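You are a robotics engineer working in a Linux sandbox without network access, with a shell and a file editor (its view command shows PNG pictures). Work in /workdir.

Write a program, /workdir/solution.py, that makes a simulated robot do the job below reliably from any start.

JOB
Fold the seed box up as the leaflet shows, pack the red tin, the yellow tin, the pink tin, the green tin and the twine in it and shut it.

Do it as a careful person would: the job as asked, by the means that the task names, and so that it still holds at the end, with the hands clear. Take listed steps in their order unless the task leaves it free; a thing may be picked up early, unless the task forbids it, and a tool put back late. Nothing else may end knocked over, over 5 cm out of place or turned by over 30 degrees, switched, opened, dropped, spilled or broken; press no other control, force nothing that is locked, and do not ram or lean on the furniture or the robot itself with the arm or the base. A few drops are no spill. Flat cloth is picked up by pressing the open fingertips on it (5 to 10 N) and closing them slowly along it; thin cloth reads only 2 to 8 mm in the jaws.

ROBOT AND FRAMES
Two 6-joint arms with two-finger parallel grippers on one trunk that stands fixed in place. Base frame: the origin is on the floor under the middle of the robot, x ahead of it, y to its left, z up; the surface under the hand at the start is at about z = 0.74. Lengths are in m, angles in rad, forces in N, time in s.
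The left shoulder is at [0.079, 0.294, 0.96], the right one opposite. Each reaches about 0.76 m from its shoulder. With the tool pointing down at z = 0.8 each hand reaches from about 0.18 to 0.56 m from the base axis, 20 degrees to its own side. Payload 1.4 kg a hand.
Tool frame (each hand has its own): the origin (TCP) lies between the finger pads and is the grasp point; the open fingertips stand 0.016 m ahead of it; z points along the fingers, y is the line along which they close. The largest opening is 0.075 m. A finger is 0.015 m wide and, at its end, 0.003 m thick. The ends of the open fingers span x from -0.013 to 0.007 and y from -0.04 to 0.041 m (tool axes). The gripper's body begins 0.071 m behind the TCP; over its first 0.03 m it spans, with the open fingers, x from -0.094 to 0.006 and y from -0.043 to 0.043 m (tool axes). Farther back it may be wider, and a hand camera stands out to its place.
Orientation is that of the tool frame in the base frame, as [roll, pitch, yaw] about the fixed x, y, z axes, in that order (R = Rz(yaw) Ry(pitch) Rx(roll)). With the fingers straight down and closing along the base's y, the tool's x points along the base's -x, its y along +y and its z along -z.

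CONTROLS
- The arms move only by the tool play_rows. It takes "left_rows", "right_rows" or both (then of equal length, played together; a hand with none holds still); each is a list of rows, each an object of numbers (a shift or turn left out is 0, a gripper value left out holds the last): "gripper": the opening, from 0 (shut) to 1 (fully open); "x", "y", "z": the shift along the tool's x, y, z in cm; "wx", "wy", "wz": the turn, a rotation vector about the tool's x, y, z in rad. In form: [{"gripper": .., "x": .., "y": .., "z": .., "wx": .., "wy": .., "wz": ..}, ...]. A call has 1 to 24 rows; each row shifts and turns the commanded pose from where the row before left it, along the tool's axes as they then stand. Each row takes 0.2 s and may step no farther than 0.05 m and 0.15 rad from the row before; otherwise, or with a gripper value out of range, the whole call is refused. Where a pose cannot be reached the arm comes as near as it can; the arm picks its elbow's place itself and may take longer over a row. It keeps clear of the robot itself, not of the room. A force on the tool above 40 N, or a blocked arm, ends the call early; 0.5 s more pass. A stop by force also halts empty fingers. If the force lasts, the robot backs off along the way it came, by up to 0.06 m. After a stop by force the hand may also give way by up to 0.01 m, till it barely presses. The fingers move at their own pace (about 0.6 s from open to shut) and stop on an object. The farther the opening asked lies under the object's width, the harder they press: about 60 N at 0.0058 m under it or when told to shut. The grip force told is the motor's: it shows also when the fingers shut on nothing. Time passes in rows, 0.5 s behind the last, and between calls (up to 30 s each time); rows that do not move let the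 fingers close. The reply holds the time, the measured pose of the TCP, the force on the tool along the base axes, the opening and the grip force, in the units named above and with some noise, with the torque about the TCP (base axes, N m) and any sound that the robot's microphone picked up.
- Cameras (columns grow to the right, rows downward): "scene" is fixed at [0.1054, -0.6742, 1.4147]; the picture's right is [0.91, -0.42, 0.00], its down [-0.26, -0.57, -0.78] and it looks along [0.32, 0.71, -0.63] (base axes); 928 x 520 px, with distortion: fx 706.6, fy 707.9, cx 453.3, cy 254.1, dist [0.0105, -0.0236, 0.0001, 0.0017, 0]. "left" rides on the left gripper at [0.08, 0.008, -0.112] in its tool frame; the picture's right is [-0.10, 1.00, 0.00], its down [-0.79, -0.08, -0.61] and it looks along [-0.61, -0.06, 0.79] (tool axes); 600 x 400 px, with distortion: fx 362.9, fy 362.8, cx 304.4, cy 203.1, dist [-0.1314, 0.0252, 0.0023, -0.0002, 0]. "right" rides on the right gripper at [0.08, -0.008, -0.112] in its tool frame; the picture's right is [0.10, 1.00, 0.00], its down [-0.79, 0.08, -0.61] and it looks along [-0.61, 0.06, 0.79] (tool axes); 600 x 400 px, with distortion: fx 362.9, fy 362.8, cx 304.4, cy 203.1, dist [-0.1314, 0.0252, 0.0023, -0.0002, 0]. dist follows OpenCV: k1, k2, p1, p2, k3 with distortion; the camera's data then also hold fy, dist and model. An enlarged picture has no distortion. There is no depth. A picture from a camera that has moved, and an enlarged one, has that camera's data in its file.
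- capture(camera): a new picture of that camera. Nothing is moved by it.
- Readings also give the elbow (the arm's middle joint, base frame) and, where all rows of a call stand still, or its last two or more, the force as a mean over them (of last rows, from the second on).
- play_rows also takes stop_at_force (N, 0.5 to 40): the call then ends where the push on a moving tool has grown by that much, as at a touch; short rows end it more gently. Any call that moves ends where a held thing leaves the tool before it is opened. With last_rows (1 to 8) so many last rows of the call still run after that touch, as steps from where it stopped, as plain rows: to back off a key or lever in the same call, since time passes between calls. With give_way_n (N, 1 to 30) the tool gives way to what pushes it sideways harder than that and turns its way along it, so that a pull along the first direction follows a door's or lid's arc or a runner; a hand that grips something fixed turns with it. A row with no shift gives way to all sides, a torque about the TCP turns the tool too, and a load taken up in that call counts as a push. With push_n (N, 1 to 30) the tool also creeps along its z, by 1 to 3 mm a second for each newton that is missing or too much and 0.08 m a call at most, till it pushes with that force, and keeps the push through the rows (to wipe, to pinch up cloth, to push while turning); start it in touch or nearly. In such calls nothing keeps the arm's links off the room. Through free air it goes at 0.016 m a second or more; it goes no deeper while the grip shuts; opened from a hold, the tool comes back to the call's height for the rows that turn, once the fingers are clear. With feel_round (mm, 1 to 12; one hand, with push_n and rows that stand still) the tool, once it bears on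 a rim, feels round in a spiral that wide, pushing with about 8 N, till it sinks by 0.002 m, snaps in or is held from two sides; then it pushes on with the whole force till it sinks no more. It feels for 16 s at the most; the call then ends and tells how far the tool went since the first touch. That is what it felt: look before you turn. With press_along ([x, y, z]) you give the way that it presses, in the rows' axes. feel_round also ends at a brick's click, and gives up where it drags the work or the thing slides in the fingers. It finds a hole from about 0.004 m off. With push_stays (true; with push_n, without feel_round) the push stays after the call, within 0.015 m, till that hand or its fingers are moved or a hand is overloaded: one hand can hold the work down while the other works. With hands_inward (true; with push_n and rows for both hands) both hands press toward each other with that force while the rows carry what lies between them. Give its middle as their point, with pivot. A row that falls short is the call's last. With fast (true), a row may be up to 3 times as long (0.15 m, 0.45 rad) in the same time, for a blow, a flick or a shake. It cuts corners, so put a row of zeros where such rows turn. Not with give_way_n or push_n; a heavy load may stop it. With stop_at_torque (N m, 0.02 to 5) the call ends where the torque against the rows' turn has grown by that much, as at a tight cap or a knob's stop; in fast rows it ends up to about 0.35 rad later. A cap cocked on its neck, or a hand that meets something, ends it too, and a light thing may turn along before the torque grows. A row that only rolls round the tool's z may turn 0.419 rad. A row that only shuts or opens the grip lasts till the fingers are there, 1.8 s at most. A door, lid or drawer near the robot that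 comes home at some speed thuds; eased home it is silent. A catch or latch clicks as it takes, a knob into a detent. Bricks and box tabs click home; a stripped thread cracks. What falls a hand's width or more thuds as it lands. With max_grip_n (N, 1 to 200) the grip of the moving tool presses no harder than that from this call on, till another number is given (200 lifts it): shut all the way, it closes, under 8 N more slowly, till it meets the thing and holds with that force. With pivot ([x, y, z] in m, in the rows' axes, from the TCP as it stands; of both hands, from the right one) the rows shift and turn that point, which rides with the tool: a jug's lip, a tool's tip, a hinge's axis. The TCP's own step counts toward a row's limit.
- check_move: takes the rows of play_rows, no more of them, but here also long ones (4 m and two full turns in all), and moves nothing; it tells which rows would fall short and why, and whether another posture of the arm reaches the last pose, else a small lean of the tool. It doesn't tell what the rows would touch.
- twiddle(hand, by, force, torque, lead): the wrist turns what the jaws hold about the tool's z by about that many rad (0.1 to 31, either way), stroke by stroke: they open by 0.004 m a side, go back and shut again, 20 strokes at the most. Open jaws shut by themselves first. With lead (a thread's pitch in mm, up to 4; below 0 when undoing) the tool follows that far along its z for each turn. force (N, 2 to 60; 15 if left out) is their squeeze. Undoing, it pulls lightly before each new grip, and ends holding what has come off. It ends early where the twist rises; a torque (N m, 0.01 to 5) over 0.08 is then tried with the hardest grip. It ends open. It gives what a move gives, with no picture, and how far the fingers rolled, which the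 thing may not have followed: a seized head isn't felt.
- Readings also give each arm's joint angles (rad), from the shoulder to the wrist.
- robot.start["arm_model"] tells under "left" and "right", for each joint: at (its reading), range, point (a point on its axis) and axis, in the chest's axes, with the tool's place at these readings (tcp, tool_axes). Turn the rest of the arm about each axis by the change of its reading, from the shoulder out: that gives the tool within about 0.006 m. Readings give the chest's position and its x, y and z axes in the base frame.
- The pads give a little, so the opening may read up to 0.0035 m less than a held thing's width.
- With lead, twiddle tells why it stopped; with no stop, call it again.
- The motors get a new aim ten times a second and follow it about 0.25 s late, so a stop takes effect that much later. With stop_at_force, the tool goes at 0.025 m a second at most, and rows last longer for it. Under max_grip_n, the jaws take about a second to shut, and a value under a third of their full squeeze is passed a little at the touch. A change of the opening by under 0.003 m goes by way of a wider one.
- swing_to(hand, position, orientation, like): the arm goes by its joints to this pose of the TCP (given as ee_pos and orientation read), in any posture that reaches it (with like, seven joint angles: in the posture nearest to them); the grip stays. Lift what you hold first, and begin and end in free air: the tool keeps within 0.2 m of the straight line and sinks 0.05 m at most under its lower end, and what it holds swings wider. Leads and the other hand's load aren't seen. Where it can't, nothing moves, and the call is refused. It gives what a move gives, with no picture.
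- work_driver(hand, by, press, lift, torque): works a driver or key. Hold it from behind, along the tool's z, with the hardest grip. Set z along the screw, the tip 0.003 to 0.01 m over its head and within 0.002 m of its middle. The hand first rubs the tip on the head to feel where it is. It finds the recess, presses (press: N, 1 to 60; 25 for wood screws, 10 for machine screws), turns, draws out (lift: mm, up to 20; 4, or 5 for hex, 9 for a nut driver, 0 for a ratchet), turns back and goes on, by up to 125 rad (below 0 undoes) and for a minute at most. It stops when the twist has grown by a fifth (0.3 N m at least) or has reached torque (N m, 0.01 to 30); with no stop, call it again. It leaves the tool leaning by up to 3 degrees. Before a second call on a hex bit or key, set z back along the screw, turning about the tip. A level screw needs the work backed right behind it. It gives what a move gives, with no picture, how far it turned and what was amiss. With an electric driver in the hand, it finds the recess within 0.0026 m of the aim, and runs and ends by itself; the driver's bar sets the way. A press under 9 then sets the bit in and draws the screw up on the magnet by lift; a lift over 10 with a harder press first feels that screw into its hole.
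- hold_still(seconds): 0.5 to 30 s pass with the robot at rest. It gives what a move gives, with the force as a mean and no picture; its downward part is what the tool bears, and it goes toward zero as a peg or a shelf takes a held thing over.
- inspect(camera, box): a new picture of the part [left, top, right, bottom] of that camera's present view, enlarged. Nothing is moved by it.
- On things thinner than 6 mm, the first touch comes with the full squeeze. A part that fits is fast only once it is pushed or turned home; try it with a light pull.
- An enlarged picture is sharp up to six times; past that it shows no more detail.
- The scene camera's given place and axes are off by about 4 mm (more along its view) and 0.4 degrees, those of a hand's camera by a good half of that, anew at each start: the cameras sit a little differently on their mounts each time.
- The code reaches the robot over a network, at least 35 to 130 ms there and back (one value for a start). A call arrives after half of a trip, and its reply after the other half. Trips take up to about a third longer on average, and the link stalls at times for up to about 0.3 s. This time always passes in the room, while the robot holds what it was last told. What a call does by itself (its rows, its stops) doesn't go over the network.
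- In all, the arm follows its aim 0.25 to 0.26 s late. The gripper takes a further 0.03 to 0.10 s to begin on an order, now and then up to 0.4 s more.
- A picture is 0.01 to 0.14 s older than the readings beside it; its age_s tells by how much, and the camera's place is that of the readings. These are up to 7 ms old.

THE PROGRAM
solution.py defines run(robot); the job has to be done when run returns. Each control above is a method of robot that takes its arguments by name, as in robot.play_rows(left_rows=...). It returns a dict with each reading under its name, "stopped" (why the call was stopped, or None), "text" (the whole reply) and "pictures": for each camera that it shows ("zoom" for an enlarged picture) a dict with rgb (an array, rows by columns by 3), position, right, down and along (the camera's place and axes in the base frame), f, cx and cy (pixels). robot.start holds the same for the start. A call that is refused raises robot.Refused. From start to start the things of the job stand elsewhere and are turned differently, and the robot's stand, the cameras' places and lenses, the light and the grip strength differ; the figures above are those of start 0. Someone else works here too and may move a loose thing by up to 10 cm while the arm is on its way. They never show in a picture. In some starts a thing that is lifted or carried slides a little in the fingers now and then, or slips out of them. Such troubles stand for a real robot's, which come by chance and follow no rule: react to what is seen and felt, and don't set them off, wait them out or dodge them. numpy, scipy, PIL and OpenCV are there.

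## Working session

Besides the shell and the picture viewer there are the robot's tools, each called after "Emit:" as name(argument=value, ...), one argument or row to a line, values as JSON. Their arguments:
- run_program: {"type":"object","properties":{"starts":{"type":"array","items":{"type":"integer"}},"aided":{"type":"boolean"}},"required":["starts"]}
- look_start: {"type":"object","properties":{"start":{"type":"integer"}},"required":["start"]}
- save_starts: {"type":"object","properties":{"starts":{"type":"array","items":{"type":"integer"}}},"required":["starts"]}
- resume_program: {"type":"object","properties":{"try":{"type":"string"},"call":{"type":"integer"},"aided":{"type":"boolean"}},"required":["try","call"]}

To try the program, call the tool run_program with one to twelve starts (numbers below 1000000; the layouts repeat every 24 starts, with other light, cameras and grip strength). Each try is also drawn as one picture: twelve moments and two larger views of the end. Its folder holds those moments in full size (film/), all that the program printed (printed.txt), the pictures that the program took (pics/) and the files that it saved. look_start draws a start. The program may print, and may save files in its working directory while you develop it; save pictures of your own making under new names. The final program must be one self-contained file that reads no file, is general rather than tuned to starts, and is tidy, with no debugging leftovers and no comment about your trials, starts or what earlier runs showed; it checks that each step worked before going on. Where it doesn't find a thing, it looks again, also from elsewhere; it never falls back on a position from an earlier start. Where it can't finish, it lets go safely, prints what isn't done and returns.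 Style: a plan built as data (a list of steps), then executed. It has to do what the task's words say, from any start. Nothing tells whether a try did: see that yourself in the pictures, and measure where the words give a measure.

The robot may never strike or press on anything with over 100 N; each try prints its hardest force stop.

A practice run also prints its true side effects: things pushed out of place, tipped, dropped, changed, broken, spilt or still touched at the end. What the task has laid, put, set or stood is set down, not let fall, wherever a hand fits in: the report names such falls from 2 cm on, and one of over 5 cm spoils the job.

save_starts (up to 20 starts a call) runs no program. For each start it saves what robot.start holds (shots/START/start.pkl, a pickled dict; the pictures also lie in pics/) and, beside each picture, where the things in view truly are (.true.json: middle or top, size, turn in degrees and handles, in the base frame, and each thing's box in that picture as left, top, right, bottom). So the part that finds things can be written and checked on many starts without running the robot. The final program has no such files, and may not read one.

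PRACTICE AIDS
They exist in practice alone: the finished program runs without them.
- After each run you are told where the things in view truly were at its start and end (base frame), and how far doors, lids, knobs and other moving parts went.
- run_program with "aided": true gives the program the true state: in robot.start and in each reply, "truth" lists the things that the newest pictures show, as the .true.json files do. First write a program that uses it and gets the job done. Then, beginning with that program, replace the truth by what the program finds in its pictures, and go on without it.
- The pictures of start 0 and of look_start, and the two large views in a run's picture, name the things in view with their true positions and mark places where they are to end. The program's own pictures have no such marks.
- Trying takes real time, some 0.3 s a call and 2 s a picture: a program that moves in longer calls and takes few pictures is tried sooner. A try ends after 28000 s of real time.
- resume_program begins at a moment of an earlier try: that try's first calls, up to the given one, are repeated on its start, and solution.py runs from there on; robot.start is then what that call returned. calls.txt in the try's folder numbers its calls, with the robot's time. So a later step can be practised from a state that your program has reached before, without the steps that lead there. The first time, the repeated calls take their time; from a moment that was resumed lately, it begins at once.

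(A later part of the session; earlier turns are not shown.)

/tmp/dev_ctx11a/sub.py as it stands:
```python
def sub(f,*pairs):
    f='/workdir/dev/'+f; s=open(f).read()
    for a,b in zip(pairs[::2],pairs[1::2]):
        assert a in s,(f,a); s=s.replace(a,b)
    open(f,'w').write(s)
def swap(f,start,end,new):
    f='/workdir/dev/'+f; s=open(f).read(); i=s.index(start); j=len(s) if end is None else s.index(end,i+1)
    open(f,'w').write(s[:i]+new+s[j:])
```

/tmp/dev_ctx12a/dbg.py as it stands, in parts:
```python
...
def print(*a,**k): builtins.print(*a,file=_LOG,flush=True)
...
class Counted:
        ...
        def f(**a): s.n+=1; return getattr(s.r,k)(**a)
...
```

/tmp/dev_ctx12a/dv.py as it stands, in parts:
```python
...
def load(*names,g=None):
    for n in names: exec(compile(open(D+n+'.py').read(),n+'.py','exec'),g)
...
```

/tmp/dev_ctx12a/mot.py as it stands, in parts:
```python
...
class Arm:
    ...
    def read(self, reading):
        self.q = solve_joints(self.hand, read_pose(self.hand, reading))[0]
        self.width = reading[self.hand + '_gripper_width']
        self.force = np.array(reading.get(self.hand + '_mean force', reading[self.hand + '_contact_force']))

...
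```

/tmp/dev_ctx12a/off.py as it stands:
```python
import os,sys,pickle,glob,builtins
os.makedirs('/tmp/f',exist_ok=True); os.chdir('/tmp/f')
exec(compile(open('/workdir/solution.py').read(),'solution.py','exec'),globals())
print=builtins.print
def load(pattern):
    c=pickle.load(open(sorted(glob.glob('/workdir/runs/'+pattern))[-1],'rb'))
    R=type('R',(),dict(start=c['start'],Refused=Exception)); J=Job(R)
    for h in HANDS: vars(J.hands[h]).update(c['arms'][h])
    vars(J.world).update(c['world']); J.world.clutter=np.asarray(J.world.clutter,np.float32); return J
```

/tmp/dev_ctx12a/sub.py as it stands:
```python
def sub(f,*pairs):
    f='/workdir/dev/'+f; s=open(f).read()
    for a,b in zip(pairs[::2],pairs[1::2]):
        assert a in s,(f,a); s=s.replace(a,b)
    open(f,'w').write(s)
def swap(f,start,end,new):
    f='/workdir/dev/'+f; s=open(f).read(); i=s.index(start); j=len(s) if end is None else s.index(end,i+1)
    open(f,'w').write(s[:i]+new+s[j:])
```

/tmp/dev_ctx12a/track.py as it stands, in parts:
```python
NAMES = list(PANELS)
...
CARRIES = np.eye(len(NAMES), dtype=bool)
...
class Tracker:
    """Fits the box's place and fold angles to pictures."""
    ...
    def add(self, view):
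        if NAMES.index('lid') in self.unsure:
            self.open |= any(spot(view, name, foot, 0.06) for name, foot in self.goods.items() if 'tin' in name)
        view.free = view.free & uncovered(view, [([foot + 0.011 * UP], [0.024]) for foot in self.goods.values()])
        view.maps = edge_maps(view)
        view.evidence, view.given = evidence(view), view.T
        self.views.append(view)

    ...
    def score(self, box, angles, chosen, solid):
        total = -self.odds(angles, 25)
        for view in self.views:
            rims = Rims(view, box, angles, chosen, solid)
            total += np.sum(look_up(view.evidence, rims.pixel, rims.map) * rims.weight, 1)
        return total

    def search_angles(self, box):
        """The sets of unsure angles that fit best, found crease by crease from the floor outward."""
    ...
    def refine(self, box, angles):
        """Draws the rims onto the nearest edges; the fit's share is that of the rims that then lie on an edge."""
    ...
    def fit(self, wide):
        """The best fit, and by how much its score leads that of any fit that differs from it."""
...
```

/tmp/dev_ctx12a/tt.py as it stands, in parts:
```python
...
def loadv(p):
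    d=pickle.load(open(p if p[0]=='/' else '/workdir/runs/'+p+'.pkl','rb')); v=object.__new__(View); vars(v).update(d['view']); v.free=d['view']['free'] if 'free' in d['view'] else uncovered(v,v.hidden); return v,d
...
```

```bash
cd /workdir; cat dev/track.py; cat dev/tt.py
```

```text
NAMES = list(PANELS)
# CARRIES[i, k]: turning crease i moves panel k.
CARRIES = np.eye(len(NAMES), dtype=bool)
for _k, (_parent, *_) in enumerate(PANELS.values()):
    if _parent:
        CARRIES[:, _k] |= CARRIES[:, NAMES.index(_parent)]


def make_rims():
    """Points on the rims of both faces of each panel: panel, crease (0 for a cut edge), place, direction, outward normal."""
    slots = [np.array([(u + 32, v), (u, v)])[::s] / 1000 for u in (-70, 38) for v, s in ((67.7, 1), (72.7, -1))]
    rims = []
    for k, (name, (parent, _, _, outline)) in enumerate(PANELS.items()):
        joined = [n for n, panel in PANELS.items() if panel[0] == name or n == parent]
        for a, b in list(zip(outline, np.roll(outline, -1, 0))) + [s[::-1] for s in slots if parent is None]:
            count, along = max(1, round(np.linalg.norm(b - a) / 0.008)), unit(b - a)
            out = np.array([along[1], -along[0]]) * (-1 if parent is None and abs(a[1] - 0.07) < 0.003 else 1)
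            for place in a + (np.arange(count)[:, None] + 0.5) / count * (b - a):
                beyond = [n for n in joined if beyond_outline(n, place + 0.002 * out) < 0]
                crease = max(k, NAMES.index(beyond[0])) if beyond else 0
                tab = 0.0025 * (name == 'inner' and out[1] > 0.9 and 0.038 < abs(place[0]) < 0.07)
                rims += [(k, crease, *(place + tab * out), face * CARD / 2, *along, 0, *out, 0) for face in (1, -1) if face < 0 or crease in (0, k)]
    rims = np.array(rims)
    return rims[:, 0].astype(int), rims[:, 1].astype(int), rims[:, 2:5], rims[:, 5:8], rims[:, 8:]


RIM_PANEL, RIM_CREASE, RIM_PLACE, RIM_ALONG, RIM_OUT = make_rims()
BEARINGS = 12


def stacked_frames(box, angles):
    """The frames of all panels for each row of fold angles (degrees)."""
    frames = np.tile(box, (len(angles), len(NAMES), 1, 1))
    for k, (parent, point, axis, _) in list(enumerate(PANELS.values()))[1:]:
        turn = np.tile(np.eye(4), (len(angles), 1, 1))
        turn[:, :3, :3] = Rot.from_rotvec(np.radians(angles[:, k, None]) * axis).as_matrix()
        turn[:, :3, 3] = point - turn[:, :3, :3] @ point
        frames[:, k] = frames[:, NAMES.index(parent)] @ turn
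    return frames


def uncovered(view, shapes):
    """Where the picture is free of these sets of balls."""
    free = np.ones(view.size[::-1], np.uint8)
    for centres, radii in shapes:
        local = apply(inverse(view.T), np.array(centres))
        for (x, y), place, r in zip(view.lens(local), local, radii):
            if place[2] > 0.02 + r and np.hypot(*place[:2]) - r < 1.2 * place[2]:
                cv2.circle(free, (int(x), int(y)), int(view.f[0] * (r + 0.001) / place[2] + 2), 0, -1)
    free[:4] = free[-4:] = free[:, :4] = free[:, -4:] = 0
    return free > 0


class Rims:
    """The box's rims as a camera would see them, for each row of fold angles."""

    def __init__(self, view, box, angles, chosen=None, solid=None):
        chosen = np.ones(len(NAMES), bool) if chosen is None else chosen
        index, eye = np.flatnonzero(chosen[RIM_PANEL]), view.T[:3, 3]
        self.panel, crease, face = RIM_PANEL[index], RIM_CREASE[index], np.sign(RIM_PLACE[index, 2])
        self.frames = stacked_frames(box, angles)
        F, bend = self.frames[:, self.panel, :3], angles[:, crease]
        self.along, out = (np.einsum('hnij,nj->hni', F[..., :3], v[index]) for v in (RIM_ALONG, RIM_OUT))
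        corner = (face > 0) * CARD / 2 * np.tan(np.radians(np.clip(bend, 0, 120) / 2))
        self.place = np.einsum('hnij,nj->hni', F[..., :3], RIM_PLACE[index]) + F[..., 3] - corner[..., None] * out
        sight = eye - self.place
        self.range = np.linalg.norm(sight, axis=-1)
        facing = np.sum(F[..., 2] * sight, -1) * face > 0
        shown = facing | (crease == 0) & (np.sum(out * sight, -1) > 0.2 * self.range)
        for k in np.flatnonzero(chosen if solid is None else solid):
            R, origin = self.frames[:, k, :3, :3], self.frames[:, k, None, :3, 3]
            place, way = (self.place - origin) @ R, sight @ R
            share = -place[..., 2] / np.where(way[..., 2] == 0, 1e-9, way[..., 2])
            crosses = (share > 0) & (share < 1) & (np.abs(place[..., 2]) > 0.001) & (self.panel != k) & shown
            shown[crosses] = beyond_outline(NAMES[k], place[crosses] + share[crosses, None] * way[crosses]) > 0.0005
        self.across = np.cross(self.along, sight)
        squareness = np.linalg.norm(self.across, axis=-1) / self.range
        self.across /= np.maximum(squareness * self.range, 1e-9)[..., None]
        self.pixel = view.project(self.place)
        step = view.project(self.place + 0.001 * self.along) - self.pixel
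        self.map = np.round(np.arctan2(step[..., 1], step[..., 0]) / np.pi * BEARINGS).astype(int) % BEARINGS + BEARINGS * ((crease > 0) & (bend < 20))
        self.weight = shown * squareness * np.where((crease > 0) & (face < 0), 0.3, 1) * (sight @ view.T[:3, 2] < -0.5 * self.range)

    def keep(self, view, hidden_too=False):
        """Keeps only what the picture shows of the first row."""
        shown = (self.weight[0] > 0) & (look_up(view.free, self.pixel[0]) | hidden_too)
        for name in ('place', 'along', 'across', 'range', 'pixel', 'map', 'weight'):
            setattr(self, name, getattr(self, name)[0, shown])
        self.panel = self.panel[shown]
        return self

    def slopes(self, view):
        """How many pixels each rim point moves across its line with the box's place and angles, and with the camera's pose."""
        across = self.across * (view.f[0] / self.range)[:, None]
        camera = -np.c_[across @ view.T[:3, :3], np.cross(self.place - view.T[:3, 3], across) @ view.T[:3, :3]]
        return np.einsum('nki,ni->nk', motions(self.frames[0], self.panel, self.place), across), camera


def motions(frames, panels, places):
    """How points of these panels move with the box's place and with each fold angle."""
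    axes = np.array([UP] + [frames[k, :3, :3] @ PANELS[name][2] for k, name in enumerate(NAMES) if k])
    pivots = np.array([apply(frames[k], PANELS[name][1]) for k, name in enumerate(NAMES)])
    turns = np.cross(axes, places[:, None] - pivots) * CARRIES[:, panels].T[..., None]
    return np.concatenate([np.tile(frames[0, :3, :2].T, (len(places), 1, 1)), turns], 1)


def look_up(image, pixels, *first):
    x, y = (np.clip(np.round(pixels[..., k]).astype(int), 0, image.shape[-1 - k] - 1) for k in (0, 1))
    return image[(*first, y, x)]


def edge_maps(view):
    """For each bearing, how much the picture looks like a sharp edge, then how much like a dark line."""
    light, warmth, _ = np.moveaxis(tones(view.rgb), 2, 0)
    x, y = np.meshgrid(*[np.arange(-9, 10.0)] * 2)
    edges, lines = [], []
    for bearing in np.arange(BEARINGS) * np.pi / BEARINGS:
        a, n = x * np.cos(bearing) + y * np.sin(bearing), y * np.cos(bearing) - x * np.sin(bearing)
        fine, broad, line = (np.exp(-0.5 * (a / 3.5) ** 2 - 0.5 * (n / s) ** 2) for s in (0.9, 2.7, 2.0))
        kernel = fine * n / np.sum(fine * n * n) - broad * n / np.sum(broad * n * n)
        edges.append(np.hypot(cv2.filter2D(light, -1, kernel) / 0.008, cv2.filter2D(warmth, -1, kernel) / 0.008))
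        line *= n * n - np.sum(line * n * n) / line.sum()
        lines.append(np.maximum(cv2.filter2D(light, -1, line / np.abs(line).sum()), 0) / 0.012)
    return np.array(edges + lines, np.float32)


def evidence(view):
    """What speaks for or against a rim within a few pixels of each place."""
    maps = [cv2.blur(cv2.dilate(m / (1 + m), np.ones((7, 7))), (7, 7)) for m in view.maps]
    return np.array([(m - 0.5 * cv2.blur(m, (31, 31)) - 0.22) * view.free for m in maps])


Fit = namedtuple('Fit', 'score share box angles')
CAMERA_SPREAD = np.array([0.001] * 3 + [0.004] * 3)


class Tracker:
    """Fits the box's place and fold angles to pictures."""

    def __init__(self, world, unsure):
        self.box, self.expected = world.box, np.array([world.fold[n] for n in NAMES])
        self.angles, self.unsure = self.expected.copy(), [k for k, n in enumerate(NAMES) if n in unsure]
        self.steady = ~CARRIES[self.unsure].any(0)
        self.spread = np.r_[0.03, 0.03, np.radians([10] + [25 if n in unsure else 1.5 for n in NAMES[1:]])]
        self.goods = {name: apply(world.box, place) for name, place in world.packed.items()}
        self.views, self.open = [], False

    def add(self, view):
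        if NAMES.index('lid') in self.unsure:
            self.open |= any(spot(view, name, foot, 0.06) for name, foot in self.goods.items() if 'tin' in name)
        view.free = view.free & uncovered(view, [([foot + 0.011 * UP], [0.024]) for foot in self.goods.values()])
        view.maps = edge_maps(view)
        view.evidence, view.given = evidence(view), view.T
        self.views.append(view)

    def corners(self, box, angles):
        """The panels and places of the corners that matter: the floor's and those of the unsure panels."""
        frames, panels = stacked_frames(box, angles[None])[0], [0] + self.unsure
        places = [apply(frames[k], np.pad(PANELS[NAMES[k]][3], ((0, 0), (0, 1)))) for k in panels]
        return frames, np.repeat(panels, list(map(len, places))), np.concatenate(places)

    def information(self, view):
        rims = Rims(view, self.box, self.angles[None]).keep(view)
        J, C = (slope * rims.weight[:, None] / 3 for slope in rims.slopes(view))
        return J.T @ J - J.T @ C @ np.linalg.solve(C.T @ C + np.diag(CAMERA_SPREAD ** -2), C.T @ J)

    def doubts(self, outlooks):
        """How far (m) a corner might still be off after one more picture, for each of these outlooks (None: no more)."""
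        known = sum(map(self.information, self.views), np.diag(self.spread ** -2))
        M = motions(*self.corners(self.box, self.angles))
        spreads = [np.linalg.inv(known if view is None else known + self.information(view)) for view in outlooks]
        return np.array([np.sqrt(np.einsum('nki,kl,nli->n', M, spread, M, optimize=True).max()) for spread in spreads])

    def search_place(self, box, reach, turn, step, count):
        """The places within reach (m) and turn (rad) of this one where the steady panels fit best."""
        shifts, turns = np.arange(-reach, reach + step / 2, step), np.arange(-turn, turn + 1e-6, step / 0.12)
        grid = np.stack(np.meshgrid(shifts, shifts, indexing='ij'), -1).reshape(-1, 1, 2)
        scores = np.zeros((len(turns), len(grid)))
        for view, (n, angle) in product(self.views, enumerate(turns)):
            rims = Rims(view, moved(box, (0, 0, angle)), self.angles[None], self.steady).keep(view, reach > 0.03)
            scores[n] += look_up(view.evidence, view.project(rims.place + grid @ box[:3, :2].T), rims.map) @ rims.weight
        scores = scores.reshape(len(turns), len(shifts), -1) - 2 * np.linalg.norm(grid, axis=2).reshape(len(shifts), -1) / reach
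        peaks = np.argwhere(scores == ndi.maximum_filter(scores, 5))
        return [moved(box, (shifts[i], shifts[j], turns[n])) for n, i, j in peaks[np.argsort(-scores[tuple(peaks.T)])[:count]]]

    def odds(self, angles, spread):
        """What speaks against fold angles: that they are not the expected ones, or that the lid would hide a tin that shows."""
        shut = angles[..., NAMES.index('back')] + angles[..., NAMES.index('lid')] > 160
        return 0.5 * np.sum(((angles - self.expected) / spread) ** 2, -1) + 500 * shut * self.open

    def score(self, box, angles, chosen, solid):
        total = -self.odds(angles, 25)
        for view in self.views:
            rims = Rims(view, box, angles, chosen, solid)
            total += np.sum(look_up(view.evidence, rims.pixel, rims.map) * rims.weight, 1)
        return total

    def search_angles(self, box):
        """The sets of unsure angles that fit best, found crease by crease from the floor outward."""
        found = self.angles[None]
        for n, k in enumerate(self.unsure):
            solid = ~CARRIES[self.unsure[n + 1:]].any(0)
            values = np.arange(-1, 121, 0.7 if NAMES[k] == 'lid' else 1.5)
            trials = np.repeat(found, len(values), 0)
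            trials[:, k] = np.tile(values, len(found))
            scores, found = self.score(box, trials, solid & ~self.steady, solid), []
            for trial in trials[np.argsort(-scores)]:
                if len(found) < 10 and all(np.abs(trial - f).max() > (2 if n + 1 < len(self.unsure) else 6) for f in found):
                    found.append(trial)
            found = np.array(found)
        return [self.angles, *found[:4]] if self.unsure else found

    def refine(self, box, angles):
        """Draws the rims onto the nearest edges; the fit's share is that of the rims that then lie on an edge."""
        count, offsets = len(self.spread), np.arange(-14, 15) / 2
        prior = np.r_[self.spread, np.tile(CAMERA_SPREAD, len(self.views))] ** -2
        x = np.r_[0, 0, 0, np.radians(angles - self.expected)[1:], np.zeros(6 * len(self.views))]
        for reach in (3, 2.5, 2, 1.5, 1.2, 1.0):
            information, pull, fitting, shown = np.diag(prior), -prior * x, 0, 5
            for n, view in enumerate(self.views):
                own = slice(count + 6 * n, count + 6 * n + 6)
                view.T = nudged(view.given, x[own])
                rims = Rims(view, moved(box, x[:3]), self.expected[None] + np.degrees(np.r_[0, x[3:count]])).keep(view)
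                if len(rims.place):
                    pixels = view.project(rims.place[:, None] + np.outer(rims.range / view.f[0], offsets)[..., None] * rims.across[:, None])
                    strips = ndi.map_coordinates(view.maps, [rims.map[:, None] + 0 * offsets, pixels[..., 1], pixels[..., 0]], order=1)
                    miss, height = nearest_peaks(offsets, strips / (1 + strips), 1.5 * reach)
                    J = np.zeros((len(miss), len(x)))
                    J[:, :count], J[:, own] = rims.slopes(view)
                    weight = rims.weight * np.clip(2 * height - 0.5, 0, 1) / (1 + (miss / reach) ** 2) / 2.0 ** 2
                    information, pull = information + J.T @ (J * weight[:, None]), pull + J.T @ (weight * miss)
                    fitting, shown = fitting + rims.weight @ ((np.abs(miss) < 1.5) & (height > 0.4)), shown + rims.weight.sum()
            x = x + np.linalg.solve(information, pull)
        box, angles = moved(box, x[:3]), self.expected + np.degrees(np.r_[0, x[3:count]])
        score = fitting - 2.2 * (shown - 5 - fitting) - self.odds(angles, 15)
        for view in self.views:
            view.T = view.given
        return Fit(score, fitting / shown, box, angles)

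    def fit(self, wide):
        """The best fit, and by how much its score leads that of any fit that differs from it."""
        if wide:
            places = [self.search_place(box, 0.006, 0.04, 0.0015, 1)[0] for box in self.search_place(self.box, 0.12, 0.45, 0.004, 4)]
        else:
            places = self.search_place(self.box, 0.018, 0.1, 0.0015, 2)
        best, *others = sorted((self.refine(box, angles) for box in places for angles in self.search_angles(box)), key=lambda fit: -fit.score)
        corners = self.corners(best.box, best.angles)[2]
        rivals = [fit.score for fit in others if np.linalg.norm(self.corners(fit.box, fit.angles)[2] - corners, axis=1).max() > 0.005]
        return best, best.score - max(rivals, default=0)
exec(open('/workdir/dev/off.py').read())
sys.path.insert(0,'/workdir/dev')
from dv import montage
def loadv(p):
    d=pickle.load(open(p if p[0]=='/' else '/workdir/runs/'+p+'.pkl','rb')); v=object.__new__(View); vars(v).update(d['view']); v.free=d['view']['free'] if 'free' in d['view'] else uncovered(v,v.hidden); return v,d
def draw(v,box,angles,label=''):
    im=cv2.resize(v.rgb,None,fx=1.3,fy=1.3,interpolation=cv2.INTER_CUBIC); r=Rims(v,box,angles[None]).keep(v)
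    for u,m,w in zip((r.pixel+.5)*1.3-.5,r.map,r.weight): cv2.circle(im,(int(u[0]*16),int(u[1]*16)),20,(255,0,0) if m<BEARINGS else (0,0,255),-1,cv2.LINE_AA,4)
    cv2.putText(im,label,(3,18),0,0.6,(0,0,255),2); return im
def truth_of(d):
    W=World(); W.fold.update(d['fold']); W.fold.update(d['true_fold']); W.box=d['true_box'] if d['true_box'] is not None else d['box']; return W
```

```bash
cd /workdir/dev; python3 - <<'E'
from sub import *
swap('track.py','    def search_angles(self, box):','    def refine(','''    def search_angles(self, box):
        """The sets of unsure angles that fit best, and some that are far from those; found crease by crease from the floor outward."""
        found = self.angles[None]
        for n, k in enumerate(self.unsure):
            solid = ~CARRIES[self.unsure[n + 1:]].any(0)
            values = np.arange(-1, 121, 0.7 if NAMES[k] == 'lid' else 1.5)
            trials = np.repeat(found, len(values), 0)
            trials[:, k] = np.tile(values, len(found))
            ranked, found = trials[np.argsort(-self.score(box, trials, solid & ~self.steady, solid))], []
            for apart in (2,) * 6 + (9,) * 8 if n + 1 < len(self.unsure) else (6, 6, 6, 6, 30):
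                others = ranked[cdist(ranked, found, 'chebyshev').min(1) > apart] if found else ranked
                found += list(others[:1])
            found = np.array(found)
        return [self.angles, *found] if self.unsure else found

''')
E
./mk d1; cd ..; cat > /tmp/t1.py <<'E'
exec(open('/workdir/dev/tt.py').read())
J=load('063_start28/ck_19_*'); W=J.world
for group in eval(sys.argv[1]):
    t0=time.process_time()
    vs=[loadv(f'063_start28/v{n:03}') for n in group]; d=vs[0][1]
    W.box=d['box']; W.fold=dict(d['fold'])
    T=Tracker(W,['back','lid','flap'])
    for v,_ in vs:
        T.add(v); fit,lead=T.fit(False)
        print(group,{k:round(W.fold[k]) for k in('back','lid','flap')},f'share {fit.share:.2f} score {fit.score:.0f} lead {lead:.0f}',fit.angles[4:7],round(time.process_time()-t0))
    a=np.array([{**W.fold,'back':3,'lid':28,'flap':62}[n] for n in NAMES]); T.expected=a; f=T.refine(fit.box,a); print('   truth',round(f.share,2),round(f.score),f.angles[4:7])
E
python3 /tmp/t1.py "[(144,145,146),(147,148,149)]" > /tmp/o1 & python3 /tmp/t1.py "[(153,154,155),(138,139,140)]" > /tmp/o2; wait; cat /tmp/o1 /tmp/o2
```

```text
(144, 145, 146) {'back': 93, 'lid': 20, 'flap': 39} share 0.93 score 216 lead 9 [ 9.1017 19.736  71.3195] 8
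(144, 145, 146) {'back': 93, 'lid': 20, 'flap': 39} share 0.94 score 492 lead 8 [ 7.716  19.3907 70.4665] 21
(144, 145, 146) {'back': 93, 'lid': 20, 'flap': 39} share 0.94 score 706 lead 23 [ 8.8555 20.1019 70.7857] 39
   truth 0.94 724 [ 2.1767 27.853  61.2041]
(147, 148, 149) {'back': 93, 'lid': 20, 'flap': 39} share 0.93 score 249 lead 4 [ 8.9567 17.0687 75.739 ] 11
(147, 148, 149) {'back': 93, 'lid': 20, 'flap': 39} share 0.94 score 486 lead 11 [ 6.951  20.9807 52.6258] 21
(147, 148, 149) {'back': 93, 'lid': 20, 'flap': 39} share 0.95 score 750 lead 11 [ 7.003  20.859  53.8632] 36
   truth 0.95 753 [ 1.795  28.9066 63.09  ]
(153, 154, 155) {'back': 95, 'lid': 23, 'flap': 41} share 0.95 score 258 lead 12 [ 6.726  20.8154 74.4505] 8
(153, 154, 155) {'back': 95, 'lid': 23, 'flap': 41} share 0.94 score 459 lead 44 [ 7.3512 19.9737 66.2502] 21
(153, 154, 155) {'back': 95, 'lid': 23, 'flap': 41} share 0.92 score 652 lead 16 [ 7.441  19.7316 66.091 ] 37
   truth 0.92 638 [ 1.7409 28.0484 63.2362]
(138, 139, 140) {'back': 90, 'lid': 55, 'flap': 59} share 0.90 score 106 lead 7 [36.1656 29.9785 59.8877] 9
(138, 139, 140) {'back': 90, 'lid': 55, 'flap': 59} share 0.83 score 164 lead 33 [ 5.6566 65.9676 70.867 ] 19
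(138, 139, 140) {'back': 90, 'lid': 55, 'flap': 59} share 0.92 score 397 lead 7 [ 4.7397 25.0184 56.1966] 44
   truth 0.95 462 [ 1.791  30.1559 64.1518]
```

```bash
cd /workdir; python3 dev/dry.py 0 9 2>&1 | tail -5
```

```text
pack the green: carry green tin 3.4 left [-9. 28.] [-22.  28.] [-55.  20.]
way [12, 12, 11, 11, 10, 10, 9, 9]
pack the twine: carry twine 7.8 left [-3. 28.] [-10.  28.] [ 0. -6.]
way [12, 12, 11, 11, 10, 10, 9, 9]
lid over and f: 
```

Emit:
run_program(
  starts=[25,27,28,31,33,35],
  aided=true,
)

```text
start 25: the program ran to its end; ended at 2175 s after 990 calls; force stops 0; side effects: none; picture: runs/064_start25/film.png
truly, at the start (base frame, m): seed box middle [0.329, 0.241, 0.741], turned 154.0 degrees; red tin middle [0.625, 0.259, 0.755], turned -33.0 degrees; seed box inside top [0.328, 0.239, 0.743], turned 154.0 degrees; yellow tin middle [0.622, 0.194, 0.755], turned -16.0 degrees; pink tin middle [0.619, 0.128, 0.755], turned 1.0 degrees; green tin middle [0.615, 0.062, 0.755], turned 18.0 degrees; twine middle [0.612, -0.004, 0.756], turned -93.0 degrees; red sock middle [0.264, -0.369, 0.767]; dark wooden tray middle [0.328, -0.365, 0.76], turned -90.0 degrees; red sock middle [0.397, -0.365, 0.765]; seed box right side middle [0.219, 0.295, 0.741], turned to 0.0 degrees (shut 90.0, open 0.0); hand towel middle [0.34, -0.166, 0.76]; seed box front wall middle [0.374, 0.332, 0.741], turned to -0.0 degrees (shut 90.0, open 0.0); seed box right front ear middle [0.265, 0.387, 0.741], turned to -0.0 degrees (shut 90.0, open 0.0); seed box right back ear middle [0.174, 0.204, 0.741], turned to 0.0 degrees (shut 90.0, open 0.0); seed box back wall middle [0.283, 0.149, 0.741], turned to -0.0 degrees (shut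 90.0, open 0.0)
truly, at the end (base frame, m): seed box middle [0.356, 0.244, 0.741], turned -174.0 degrees; pink tin middle [0.284, 0.244, 0.753], turned -94.0 degrees; red sock middle [0.264, -0.369, 0.767]; dark wooden tray middle [0.328, -0.365, 0.76], turned -90.0 degrees; red sock middle [0.397, -0.365, 0.765]; seed box wall top middle [0.349, 0.318, 0.793], turned to 85.9 degrees (shut 90.0, open 0.0); seed box lid flap middle [0.35, 0.309, 0.785], turned to 90.8 degrees (shut 90.0, open 0.0); seed box right front ear middle [0.283, 0.311, 0.766], turned to 89.6 degrees (shut 90.0, open 0.0); seed box front wall middle [0.349, 0.321, 0.767], turned to 89.5 degrees (shut 90.0, open 0.0); seed box inner wall middle [0.349, 0.314, 0.768], turned to 93.3 degrees (shut 90.0, open 0.0); seed box right lid wing middle [0.284, 0.233, 0.797], turned to 172.0 degrees (shut 90.0, open 0.0); seed box lid middle [0.357, 0.237, 0.799], turned to 87.5 degrees (shut 90.0, open 0.0); seed box right side middle [0.261, 0.235, 0.767], turned to 91.5 degrees (shut 90.0, open 0.0); green t-shirt middle [0.561, 0.555, 0.779]; seed box left side middle [0.452, 0.254, 0.767], turned to 90.6 degrees (shut 90.0, open 0.0); hand towel middle [0.34, -0.166, 0.76]
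truly, parts that move: seed box right side turns from 90 (shut) to 0 (open) degrees: 0 at the start, 0 to 143.6 on the way, 91.5 at the end; seed box front wall turns from 90 (shut) to 0 (open) degrees: -0 at the start, -1.4 to 91.9 on the way, 89.5 at the end; seed box right front ear turns from 90 (shut) to 0 (open) degrees: -0 at the start, -16.3 to 151.9 on the way, 89.6 at the end; seed box right back ear turns from 90 (shut) to 0 (open) degrees: 0 at the start, -16.6 to 162.7 on the way, 114.6 at the end; seed box back wall turns from 90 (shut) to 0 (open) degrees: -0 at the start, -3.3 to 87.4 on the way, 87.1 at the end; seed box lid turns from 90 (shut) to 0 (open) degrees: -0 at the start, -0.1 to 113.1 on the way, 87.5 at the end; seed box left lid wing turns from 90 (shut) to 0 (open) degrees: 0 at the start, 0 to 172 on the way, 128.1 at the end; seed box left back ear turns from 90 (shut) to 0 (open) degrees: 0 at the start, -11.2 to 149.5 on the way, 89.5 at the end

start 27: the program ran to its end; ended at 2263 s after 992 calls; force stops 0; side effects: hand towel was pushed out of place; picture: runs/064_start27/film.png
truly, at the start (base frame, m): seed box middle [0.305, -0.009, 0.742], turned 180.0 degrees; red tin middle [0.553, -0.126, 0.755], turned 143.0 degrees; seed box inside top [0.305, -0.011, 0.743], turned 180.0 degrees; yellow tin middle [0.561, -0.061, 0.755], turned 160.0 degrees; pink tin middle [0.569, 0.005, 0.755], turned 177.0 degrees; green tin middle [0.577, 0.07, 0.755], turned -166.0 degrees; twine middle [0.585, 0.136, 0.756], turned 83.0 degrees; seed box lid middle [0.305, -0.209, 0.742], turned to 0.5 degrees (shut 90.0, open 0.0); seed box left lid wing middle [0.416, -0.212, 0.742], turned to -0.0 degrees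 (shut 90.0, open 0.0); seed box back wall middle [0.305, -0.112, 0.742], turned to 0.0 degrees (shut 90.0, open 0.0); seed box left back ear middle [0.427, -0.111, 0.742], turned to 0.1 degrees (shut 90.0, open 0.0); seed box lid flap middle [0.305, -0.301, 0.743], turned to 0.1 degrees (shut 90.0, open 0.0); seed box left side middle [0.427, -0.01, 0.742], turned to -0.0 degrees (shut 90.0, open 0.0); seed box right lid wing middle [0.193, -0.212, 0.742], turned to -0.0 degrees (shut 90.0, open 0.0); seed box front wall middle [0.305, 0.093, 0.742], turned to -0.0 degrees (shut 90.0, open 0.0); seed box wall top middle [0.305, 0.122, 0.742], turned to 0.0 degrees (shut 90.0, open 0.0)
truly, at the end (base frame, m): seed box middle [0.373, 0.038, 0.741], turned -179.0 degrees; red tin middle [0.313, -0.004, 0.753], turned 157.0 degrees; seed box inside top [0.373, 0.036, 0.743], turned -179.0 degrees; yellow tin middle [0.312, 0.048, 0.753], turned 159.0 degrees; pink tin middle [0.432, 0.052, 0.753], turned 173.0 degrees; green tin middle [0.432, -0.002, 0.753], turned 161.0 degrees; twine middle [0.372, 0.025, 0.754], turned 57.0 degrees; seed box left back ear middle [0.443, -0.035, 0.767], turned to 87.5 degrees (shut 90.0, open 0.0); seed box back wall middle [0.375, -0.064, 0.741], turned to 0.0 degrees (shut 90.0, open 0.0); seed box right back ear middle [0.306, -0.038, 0.767], turned to 87.6 degrees (shut 90.0, open 0.0); seed box left side middle [0.47, 0.04, 0.767], turned to 89.3 degrees (shut 90.0, open 0.0); seed box wall top middle [0.372, 0.112, 0.793], turned to 86.0 degrees (shut 90.0, open 0.0); seed box right side middle [0.276, 0.036, 0.767], turned to 89.0 degrees (shut 90.0, open 0.0); seed box inner wall middle [0.372, 0.108, 0.768], turned to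 93.2 degrees (shut 90.0, open 0.0); seed box lid middle [0.377, -0.161, 0.742], turned to 0.3 degrees (shut 90.0, open 0.0); seed box front wall middle [0.372, 0.115, 0.767], turned to 89.4 degrees (shut 90.0, open 0.0)
truly, parts that move: seed box lid turns from 90 (shut) to 0 (open) degrees: 0.5 at the start, -0.1 to 1.2 on the way, 0.3 at the end; seed box left lid wing turns from 90 (shut) to 0 (open) degrees: -0 at the start, -0 to 172 on the way, 104.5 at the end; seed box back wall turns from 90 (shut) to 0 (open) degrees: 0 at the start, -1.5 to 6.4 on the way, 0 at the end; seed box left back ear turns from 90 (shut) to 0 (open) degrees: 0.1 at the start, -4.3 to 150.7 on the way, 87.5 at the end; seed box lid flap turns from 90 (shut) to 0 (open) degrees: 0.1 at the start, -0 to 11.5 on the way, 1.4 at the end; seed box left side turns from 90 (shut) to 0 (open) degrees: -0 at the start, -0 to 137.5 on the way, 89.3 at the end; seed box right lid wing turns from 90 (shut) to 0 (open) degrees: -0 at the start, -0 to 172 on the way, 102.2 at the end; seed box front wall turns from 90 (shut) to 0 (open) degrees: -0 at the start, -1.8 to 92.8 on the way, 89.4 at the end

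start 28: the program ran to its end; ended at 1483 s after 814 calls; force stops 1, the hardest at 49 N; side effects: none; picture: runs/064_start28/film.png
truly, at the start (base frame, m): seed box middle [0.358, 0.262, 0.741], turned -179.0 degrees; red tin middle [0.573, 0.266, 0.755], turned -26.0 degrees; seed box inside top [0.358, 0.26, 0.743], turned -179.0 degrees; yellow tin middle [0.578, 0.2, 0.755], turned -9.0 degrees; pink tin middle [0.583, 0.134, 0.755], turned 8.0 degrees; green tin middle [0.588, 0.068, 0.755], turned 25.0 degrees; twine middle [0.593, 0.002, 0.756], turned -86.0 degrees; red sock middle [0.264, -0.369, 0.767]; dark wooden tray middle [0.328, -0.365, 0.76], turned -90.0 degrees; red sock middle [0.397, -0.365, 0.765]; seed box right side middle [0.235, 0.259, 0.741], turned to 0.0 degrees (shut 90.0, open 0.0); seed box right front ear middle [0.233, 0.361, 0.741], turned to -0.0 degrees (shut 90.0, open 0.0); seed box front wall middle [0.355, 0.364, 0.741], turned to -0.0 degrees (shut 90.0, open 0.0); seed box wall top middle [0.354, 0.393, 0.741], turned to -0.0 degrees (shut 90.0, open 0.0); seed box right back ear middle [0.238, 0.157, 0.741], turned to 0.0 degrees (shut 90.0, open 0.0); seed box inner wall middle [0.354, 0.421, 0.741], turned to -0.0 degrees (shut 90.0, open 0.0)
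truly, at the end (base frame, m): seed box middle [0.369, 0.25, 0.741], turned -179.0 degrees; red sock middle [0.264, -0.369, 0.767]; dark wooden tray middle [0.328, -0.365, 0.76], turned -90.0 degrees; red sock middle [0.397, -0.365, 0.765]; seed box wall top middle [0.368, 0.323, 0.793], turned to 89.2 degrees (shut 90.0, open 0.0); seed box right front ear middle [0.301, 0.322, 0.767], turned to 89.6 degrees (shut 90.0, open 0.0); seed box front wall middle [0.368, 0.326, 0.767], turned to 89.4 degrees (shut 90.0, open 0.0); seed box lid flap middle [0.368, 0.315, 0.766], turned to 85.2 degrees (shut 90.0, open 0.0); seed box left front ear middle [0.435, 0.324, 0.767], turned to 89.6 degrees (shut 90.0, open 0.0); seed box right side middle [0.272, 0.248, 0.767], turned to 89.7 degrees (shut 90.0, open 0.0); seed box right lid wing middle [0.281, 0.244, 0.77], turned to 102.5 degrees (shut 90.0, open 0.0); seed box lid middle [0.369, 0.243, 0.79], turned to 94.5 degrees (shut 90.0, open 0.0); hand towel middle [0.34, -0.167, 0.76]; green t-shirt middle [0.565, 0.539, 0.779]; seed box left lid wing middle [0.457, 0.246, 0.77], turned to 100.8 degrees (shut 90.0, open 0.0); seed box left side middle [0.466, 0.251, 0.767], turned to 89.7 degrees (shut 90.0, open 0.0)
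truly, parts that move: seed box right side turns from 90 (shut) to 0 (open) degrees: 0 at the start, 0 to 139.5 on the way, 89.7 at the end; seed box right front ear turns from 90 (shut) to 0 (open) degrees: -0 at the start, -7 to 151.4 on the way, 89.6 at the end; seed box front wall turns from 90 (shut) to 0 (open) degrees: -0 at the start, -3.8 to 91 on the way, 89.4 at the end; seed box wall top turns from 90 (shut) to 0 (open) degrees: -0 at the start, -0.3 to 90.9 on the way, 89.2 at the end; seed box right back ear turns from 90 (shut) to 0 (open) degrees: 0 at the start, -7.2 to 151.2 on the way, 89.5 at the end; seed box inner wall turns from 90 (shut) to 0 (open) degrees: -0 at the start, -0.3 to 124.3 on the way, 90 at the end; seed box right lid wing turns from 90 (shut) to 0 (open) degrees: 0 at the start, 0 to 172 on the way, 102.5 at the end; seed box lid turns from 90 (shut) to 0 (open) degrees: 0 at the start, -0.1 to 94.5 on the way, 94.5 at the end

start 31: the program ran to its end; ended at 1384 s after 706 calls; force stops 0; side effects: none; picture: runs/064_start31/film.png
truly, at the start (base frame, m): seed box middle [0.295, 0.017, 0.741], turned 156.0 degrees; red tin middle [0.604, -0.138, 0.755], turned 153.0 degrees; seed box inside top [0.294, 0.016, 0.743], turned 156.0 degrees; yellow tin middle [0.601, -0.072, 0.755], turned 170.0 degrees; pink tin middle [0.598, -0.006, 0.755], turned -173.0 degrees; green tin middle [0.595, 0.06, 0.755], turned -156.0 degrees; twine middle [0.592, 0.125, 0.756], turned 93.0 degrees; seed box inner wall middle [0.36, 0.163, 0.741], turned to -0.0 degrees (shut 90.0, open 0.0); seed box wall top middle [0.348, 0.137, 0.741], turned to -0.0 degrees (shut 90.0, open 0.0); seed box front wall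 middle [0.336, 0.111, 0.741], turned to -0.0 degrees (shut 90.0, open 0.0); seed box right front ear middle [0.225, 0.16, 0.741], turned to -0.0 degrees (shut 90.0, open 0.0); seed box left front ear middle [0.448, 0.061, 0.741], turned to -0.0 degrees (shut 90.0, open 0.0); seed box left lid wing middle [0.315, -0.213, 0.741], turned to 0.0 degrees (shut 90.0, open 0.0); seed box left back ear middle [0.365, -0.125, 0.741], turned to 0.0 degrees (shut 90.0, open 0.0); seed box lid middle [0.214, -0.165, 0.741], turned to -0.0 degrees (shut 90.0, open 0.0); seed box back wall middle [0.253, -0.076, 0.741], turned to -0.0 degrees (shut 90.0, open 0.0)
truly, at the end (base frame, m): seed box middle [0.381, 0.087, 0.741], turned -179.0 degrees; hand towel middle [0.34, -0.367, 0.76]; red sock middle [0.264, -0.569, 0.767]; red sock middle [0.397, -0.565, 0.765]; dark wooden tray middle [0.328, -0.565, 0.76], turned -90.0 degrees; green t-shirt middle [0.563, 0.338, 0.779]; seed box wall top middle [0.381, 0.16, 0.793], turned to 87.6 degrees (shut 90.0, open 0.0); seed box right front ear middle [0.313, 0.159, 0.767], turned to 89.6 degrees (shut 90.0, open 0.0); seed box front wall middle [0.381, 0.163, 0.767], turned to 89.4 degrees (shut 90.0, open 0.0); folded grey t-shirt middle [0.623, -0.535, 0.771], turned -89.0 degrees; seed box inner wall middle [0.381, 0.156, 0.768], turned to 91.7 degrees (shut 90.0, open 0.0); seed box lid flap middle [0.381, 0.152, 0.768], turned to 85.9 degrees (shut 90.0, open 0.0); folded blue t-shirt middle [0.633, -0.531, 0.75], turned -91.0 degrees
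truly, parts that move: seed box inner wall turns from 90 (shut) to 0 (open) degrees: -0 at the start, -0.2 to 123.1 on the way, 91.7 at the end; seed box wall top turns from 90 (shut) to 0 (open) degrees: -0 at the start, -0.2 to 89.5 on the way, 87.6 at the end; seed box front wall turns from 90 (shut) to 0 (open) degrees: -0 at the start, -4.1 to 92.4 on the way, 89.4 at the end; seed box right front ear turns from 90 (shut) to 0 (open) degrees: -0 at the start, -6 to 151.6 on the way, 89.6 at the end; seed box left front ear turns from 90 (shut) to 0 (open) degrees: -0 at the start, -2.2 to 151.4 on the way, 89.6 at the end; seed box left lid wing turns from 90 (shut) to 0 (open) degrees: 0 at the start, 0 to 172 on the way, 102 at the end; seed box left back ear turns from 90 (shut) to 0 (open) degrees: 0 at the start, -2.3 to 151.3 on the way, 89.6 at the end; seed box lid turns from 90 (shut) to 0 (open) degrees: -0 at the start, -0.8 to 93.7 on the way, 93.7 at the end

start 33: the program ran to its end; ended at 1847 s after 983 calls; force stops 0; side effects: wash basket was pushed out of place; swap box is still touched; picture: runs/064_start33/film.png
truly, at the start (base frame, m): seed box middle [0.298, 0.263, 0.741], turned 177.0 degrees; red tin middle [0.622, 0.008, 0.755], turned 147.0 degrees; seed box inside top [0.298, 0.261, 0.743], turned 177.0 degrees; yellow tin middle [0.625, 0.073, 0.755], turned 164.0 degrees; pink tin middle [0.629, 0.139, 0.755], turned -179.0 degrees; green tin middle [0.633, 0.205, 0.755], turned -162.0 degrees; twine middle [0.637, 0.271, 0.756], turned 87.0 degrees; red sock middle [0.264, -0.369, 0.767]; dark wooden tray middle [0.328, -0.365, 0.76], turned -90.0 degrees; red sock middle [0.397, -0.365,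 0.765]; seed box back wall middle [0.292, 0.161, 0.741], turned to -0.0 degrees (shut 90.0, open 0.0); hand towel middle [0.34, -0.167, 0.76]; seed box left side middle [0.42, 0.257, 0.741], turned to 0.0 degrees (shut 90.0, open 0.0); seed box front wall middle [0.303, 0.365, 0.741], turned to -0.0 degrees (shut 90.0, open 0.0); seed box left back ear middle [0.414, 0.155, 0.741], turned to 0.0 degrees (shut 90.0, open 0.0); seed box right side middle [0.176, 0.269, 0.741], turned to 0.0 degrees (shut 90.0, open 0.0)
truly, at the end (base frame, m): seed box middle [0.389, 0.24, 0.741], turned 175.0 degrees; red tin middle [0.622, 0.008, 0.755], turned 147.0 degrees; seed box inside top [0.389, 0.238, 0.743], turned 175.0 degrees; yellow tin middle [0.625, 0.073, 0.755], turned 164.0 degrees; pink tin middle [0.629, 0.139, 0.755], turned -179.0 degrees; green tin middle [0.633, 0.205, 0.755], turned -162.0 degrees; twine middle [0.637, 0.271, 0.756], turned 87.0 degrees; seed box back wall middle [0.381, 0.138, 0.742], turned to 0.1 degrees (shut 90.0, open 0.0); seed box right back ear middle [0.311, 0.172, 0.771], turned to 88.3 degrees (shut 90.0, open 0.0); seed box left back ear middle [0.461, 0.16, 0.775], turned to 88.2 degrees (shut 90.0, open 0.0); seed box wall top middle [0.4, 0.371, 0.742], turned to -1.0 degrees (shut 90.0, open 0.0); seed box right side middle [0.289, 0.248, 0.767], turned to 81.3 degrees (shut 90.0, open 0.0); seed box inner wall middle [0.402, 0.399, 0.741], turned to 1.0 degrees (shut 90.0, open 0.0); seed box front wall middle [0.397, 0.342, 0.742], turned to 0.1 degrees (shut 90.0, open 0.0); seed box left front ear middle [0.472, 0.302, 0.775], turned to 99.0 degrees (shut 90.0, open 0.0); seed box left side middle [0.494, 0.232,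 0.766], turned to 70.6 degrees (shut 90.0, open 0.0)
truly, parts that move: seed box back wall turns from 90 (shut) to 0 (open) degrees: -0 at the start, -1 to 10 on the way, 0.1 at the end; seed box left side turns from 90 (shut) to 0 (open) degrees: 0 at the start, 0 to 131.9 on the way, 70.6 at the end; seed box front wall turns from 90 (shut) to 0 (open) degrees: -0 at the start, -6.7 to 0.4 on the way, 0.1 at the end; seed box left back ear turns from 90 (shut) to 0 (open) degrees: 0 at the start, 0 to 151.6 on the way, 88.2 at the end; seed box right side turns from 90 (shut) to 0 (open) degrees: 0 at the start, 0 to 140.5 on the way, 81.3 at the end; seed box lid turns from 90 (shut) to 0 (open) degrees: 0 at the start, -0.2 to 0.7 on the way, -0.1 at the end; seed box left lid wing turns from 90 (shut) to 0 (open) degrees: 0 at the start, 0 to 0.1 on the way, 0.1 at the end; seed box right lid wing turns from 90 (shut) to 0 (open) degrees: 0 at the start, 0 to 0.2 on the way, 0.2 at the end

start 35: the program ran to its end; ended at 3003 s after 1285 calls; force stops 1, the hardest at 42 N; side effects: swap box lid is still touched; picture: runs/064_start35/film.png
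truly, at the start (base frame, m): seed box middle [0.331, 0.062, 0.741], turned 150.0 degrees; red tin middle [0.638, 0.037, 0.755], turned -47.0 degrees; seed box inside top [0.33, 0.06, 0.743], turned 150.0 degrees; yellow tin middle [0.619, -0.026, 0.755], turned -30.0 degrees; pink tin middle [0.6, -0.089, 0.755], turned -13.0 degrees; green tin middle [0.581, -0.152, 0.755], turned 4.0 degrees; twine middle [0.561, -0.215, 0.756], turned -107.0 degrees; seed box right side middle [0.225, 0.123, 0.741], turned to 0.0 degrees (shut 90.0, open 0.0); red sock middle [0.264, -0.569, 0.767]; seed box right back ear middle [0.174, 0.035, 0.741], turned to 0.0 degrees (shut 90.0, open 0.0); seed box back wall middle [0.279, -0.027, 0.741], turned to -0.0 degrees (shut 90.0, open 0.0); seed box right front ear middle [0.276, 0.212, 0.741], turned to -0.0 degrees (shut 90.0, open 0.0); dark wooden tray middle [0.328, -0.565, 0.76], turned -90.0 degrees; hand towel middle [0.34, -0.367, 0.76]; seed box front wall middle [0.382, 0.15, 0.741], turned to -0.0 degrees (shut 90.0, open 0.0); red sock middle [0.397, -0.565, 0.765]
truly, at the end (base frame, m): seed box middle [0.35, 0.161, 0.741], turned -164.0 degrees; red tin middle [0.293, 0.141, 0.753], turned -99.0 degrees; seed box inside top [0.35, 0.159, 0.743], turned -164.0 degrees; yellow tin middle [0.384, 0.207, 0.753], turned 26.0 degrees; pink tin middle [0.307, 0.182, 0.753], turned 59.0 degrees; green tin middle [0.418, 0.179, 0.753], turned -65.0 degrees; twine middle [0.36, 0.143, 0.754], turned -65.0 degrees; seed box back wall middle [0.376, 0.071, 0.761], turned to 47.9 degrees (shut 90.0, open 0.0); seed box lid middle [0.37, 0.09, 0.841], turned to 72.7 degrees (shut 90.0, open 0.0); seed box left back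 ear middle [0.435, 0.12, 0.767], turned to 111.4 degrees (shut 90.0, open 0.0); seed box left lid wing middle [0.449, 0.131, 0.834], turned to 104.2 degrees (shut 90.0, open 0.0); seed box right back ear middle [0.299, 0.082, 0.767], turned to 114.1 degrees (shut 90.0, open 0.0); seed box wall top middle [0.329, 0.232, 0.793], turned to 85.2 degrees (shut 90.0, open 0.0); seed box lid flap middle [0.354, 0.145, 0.899], turned to 70.0 degrees (shut 90.0, open 0.0); seed box right lid wing middle [0.281, 0.082, 0.834], turned to 102.6 degrees (shut 90.0, open 0.0); seed box right front ear middle [0.264, 0.213, 0.768], turned to 89.6 degrees (shut 90.0, open 0.0)
truly, parts that move: seed box right side turns from 90 (shut) to 0 (open) degrees: 0 at the start, 0 to 138.6 on the way, 88.9 at the end; seed box right back ear turns from 90 (shut) to 0 (open) degrees: 0 at the start, -6 to 168.3 on the way, 114.1 at the end; seed box back wall turns from 90 (shut) to 0 (open) degrees: -0 at the start, -1.1 to 79.1 on the way, 47.9 at the end; seed box right front ear turns from 90 (shut) to 0 (open) degrees: -0 at the start, -5.9 to 151.9 on the way, 89.6 at the end; seed box front wall turns from 90 (shut) to 0 (open) degrees: -0 at the start, -7.4 to 92.1 on the way, 89.5 at the end; seed box wall top turns from 90 (shut) to 0 (open) degrees: -0 at the start, -0.4 to 89.5 on the way, 85.2 at the end; seed box inner wall turns from 90 (shut) to 0 (open) degrees: -0 at the start, -1.1 to 123.2 on the way, 93.9 at the end; seed box left lid wing turns from 90 (shut) to 0 (open) degrees: 0 at the start, 0 to 172 on the way, 104.2 at the end
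```

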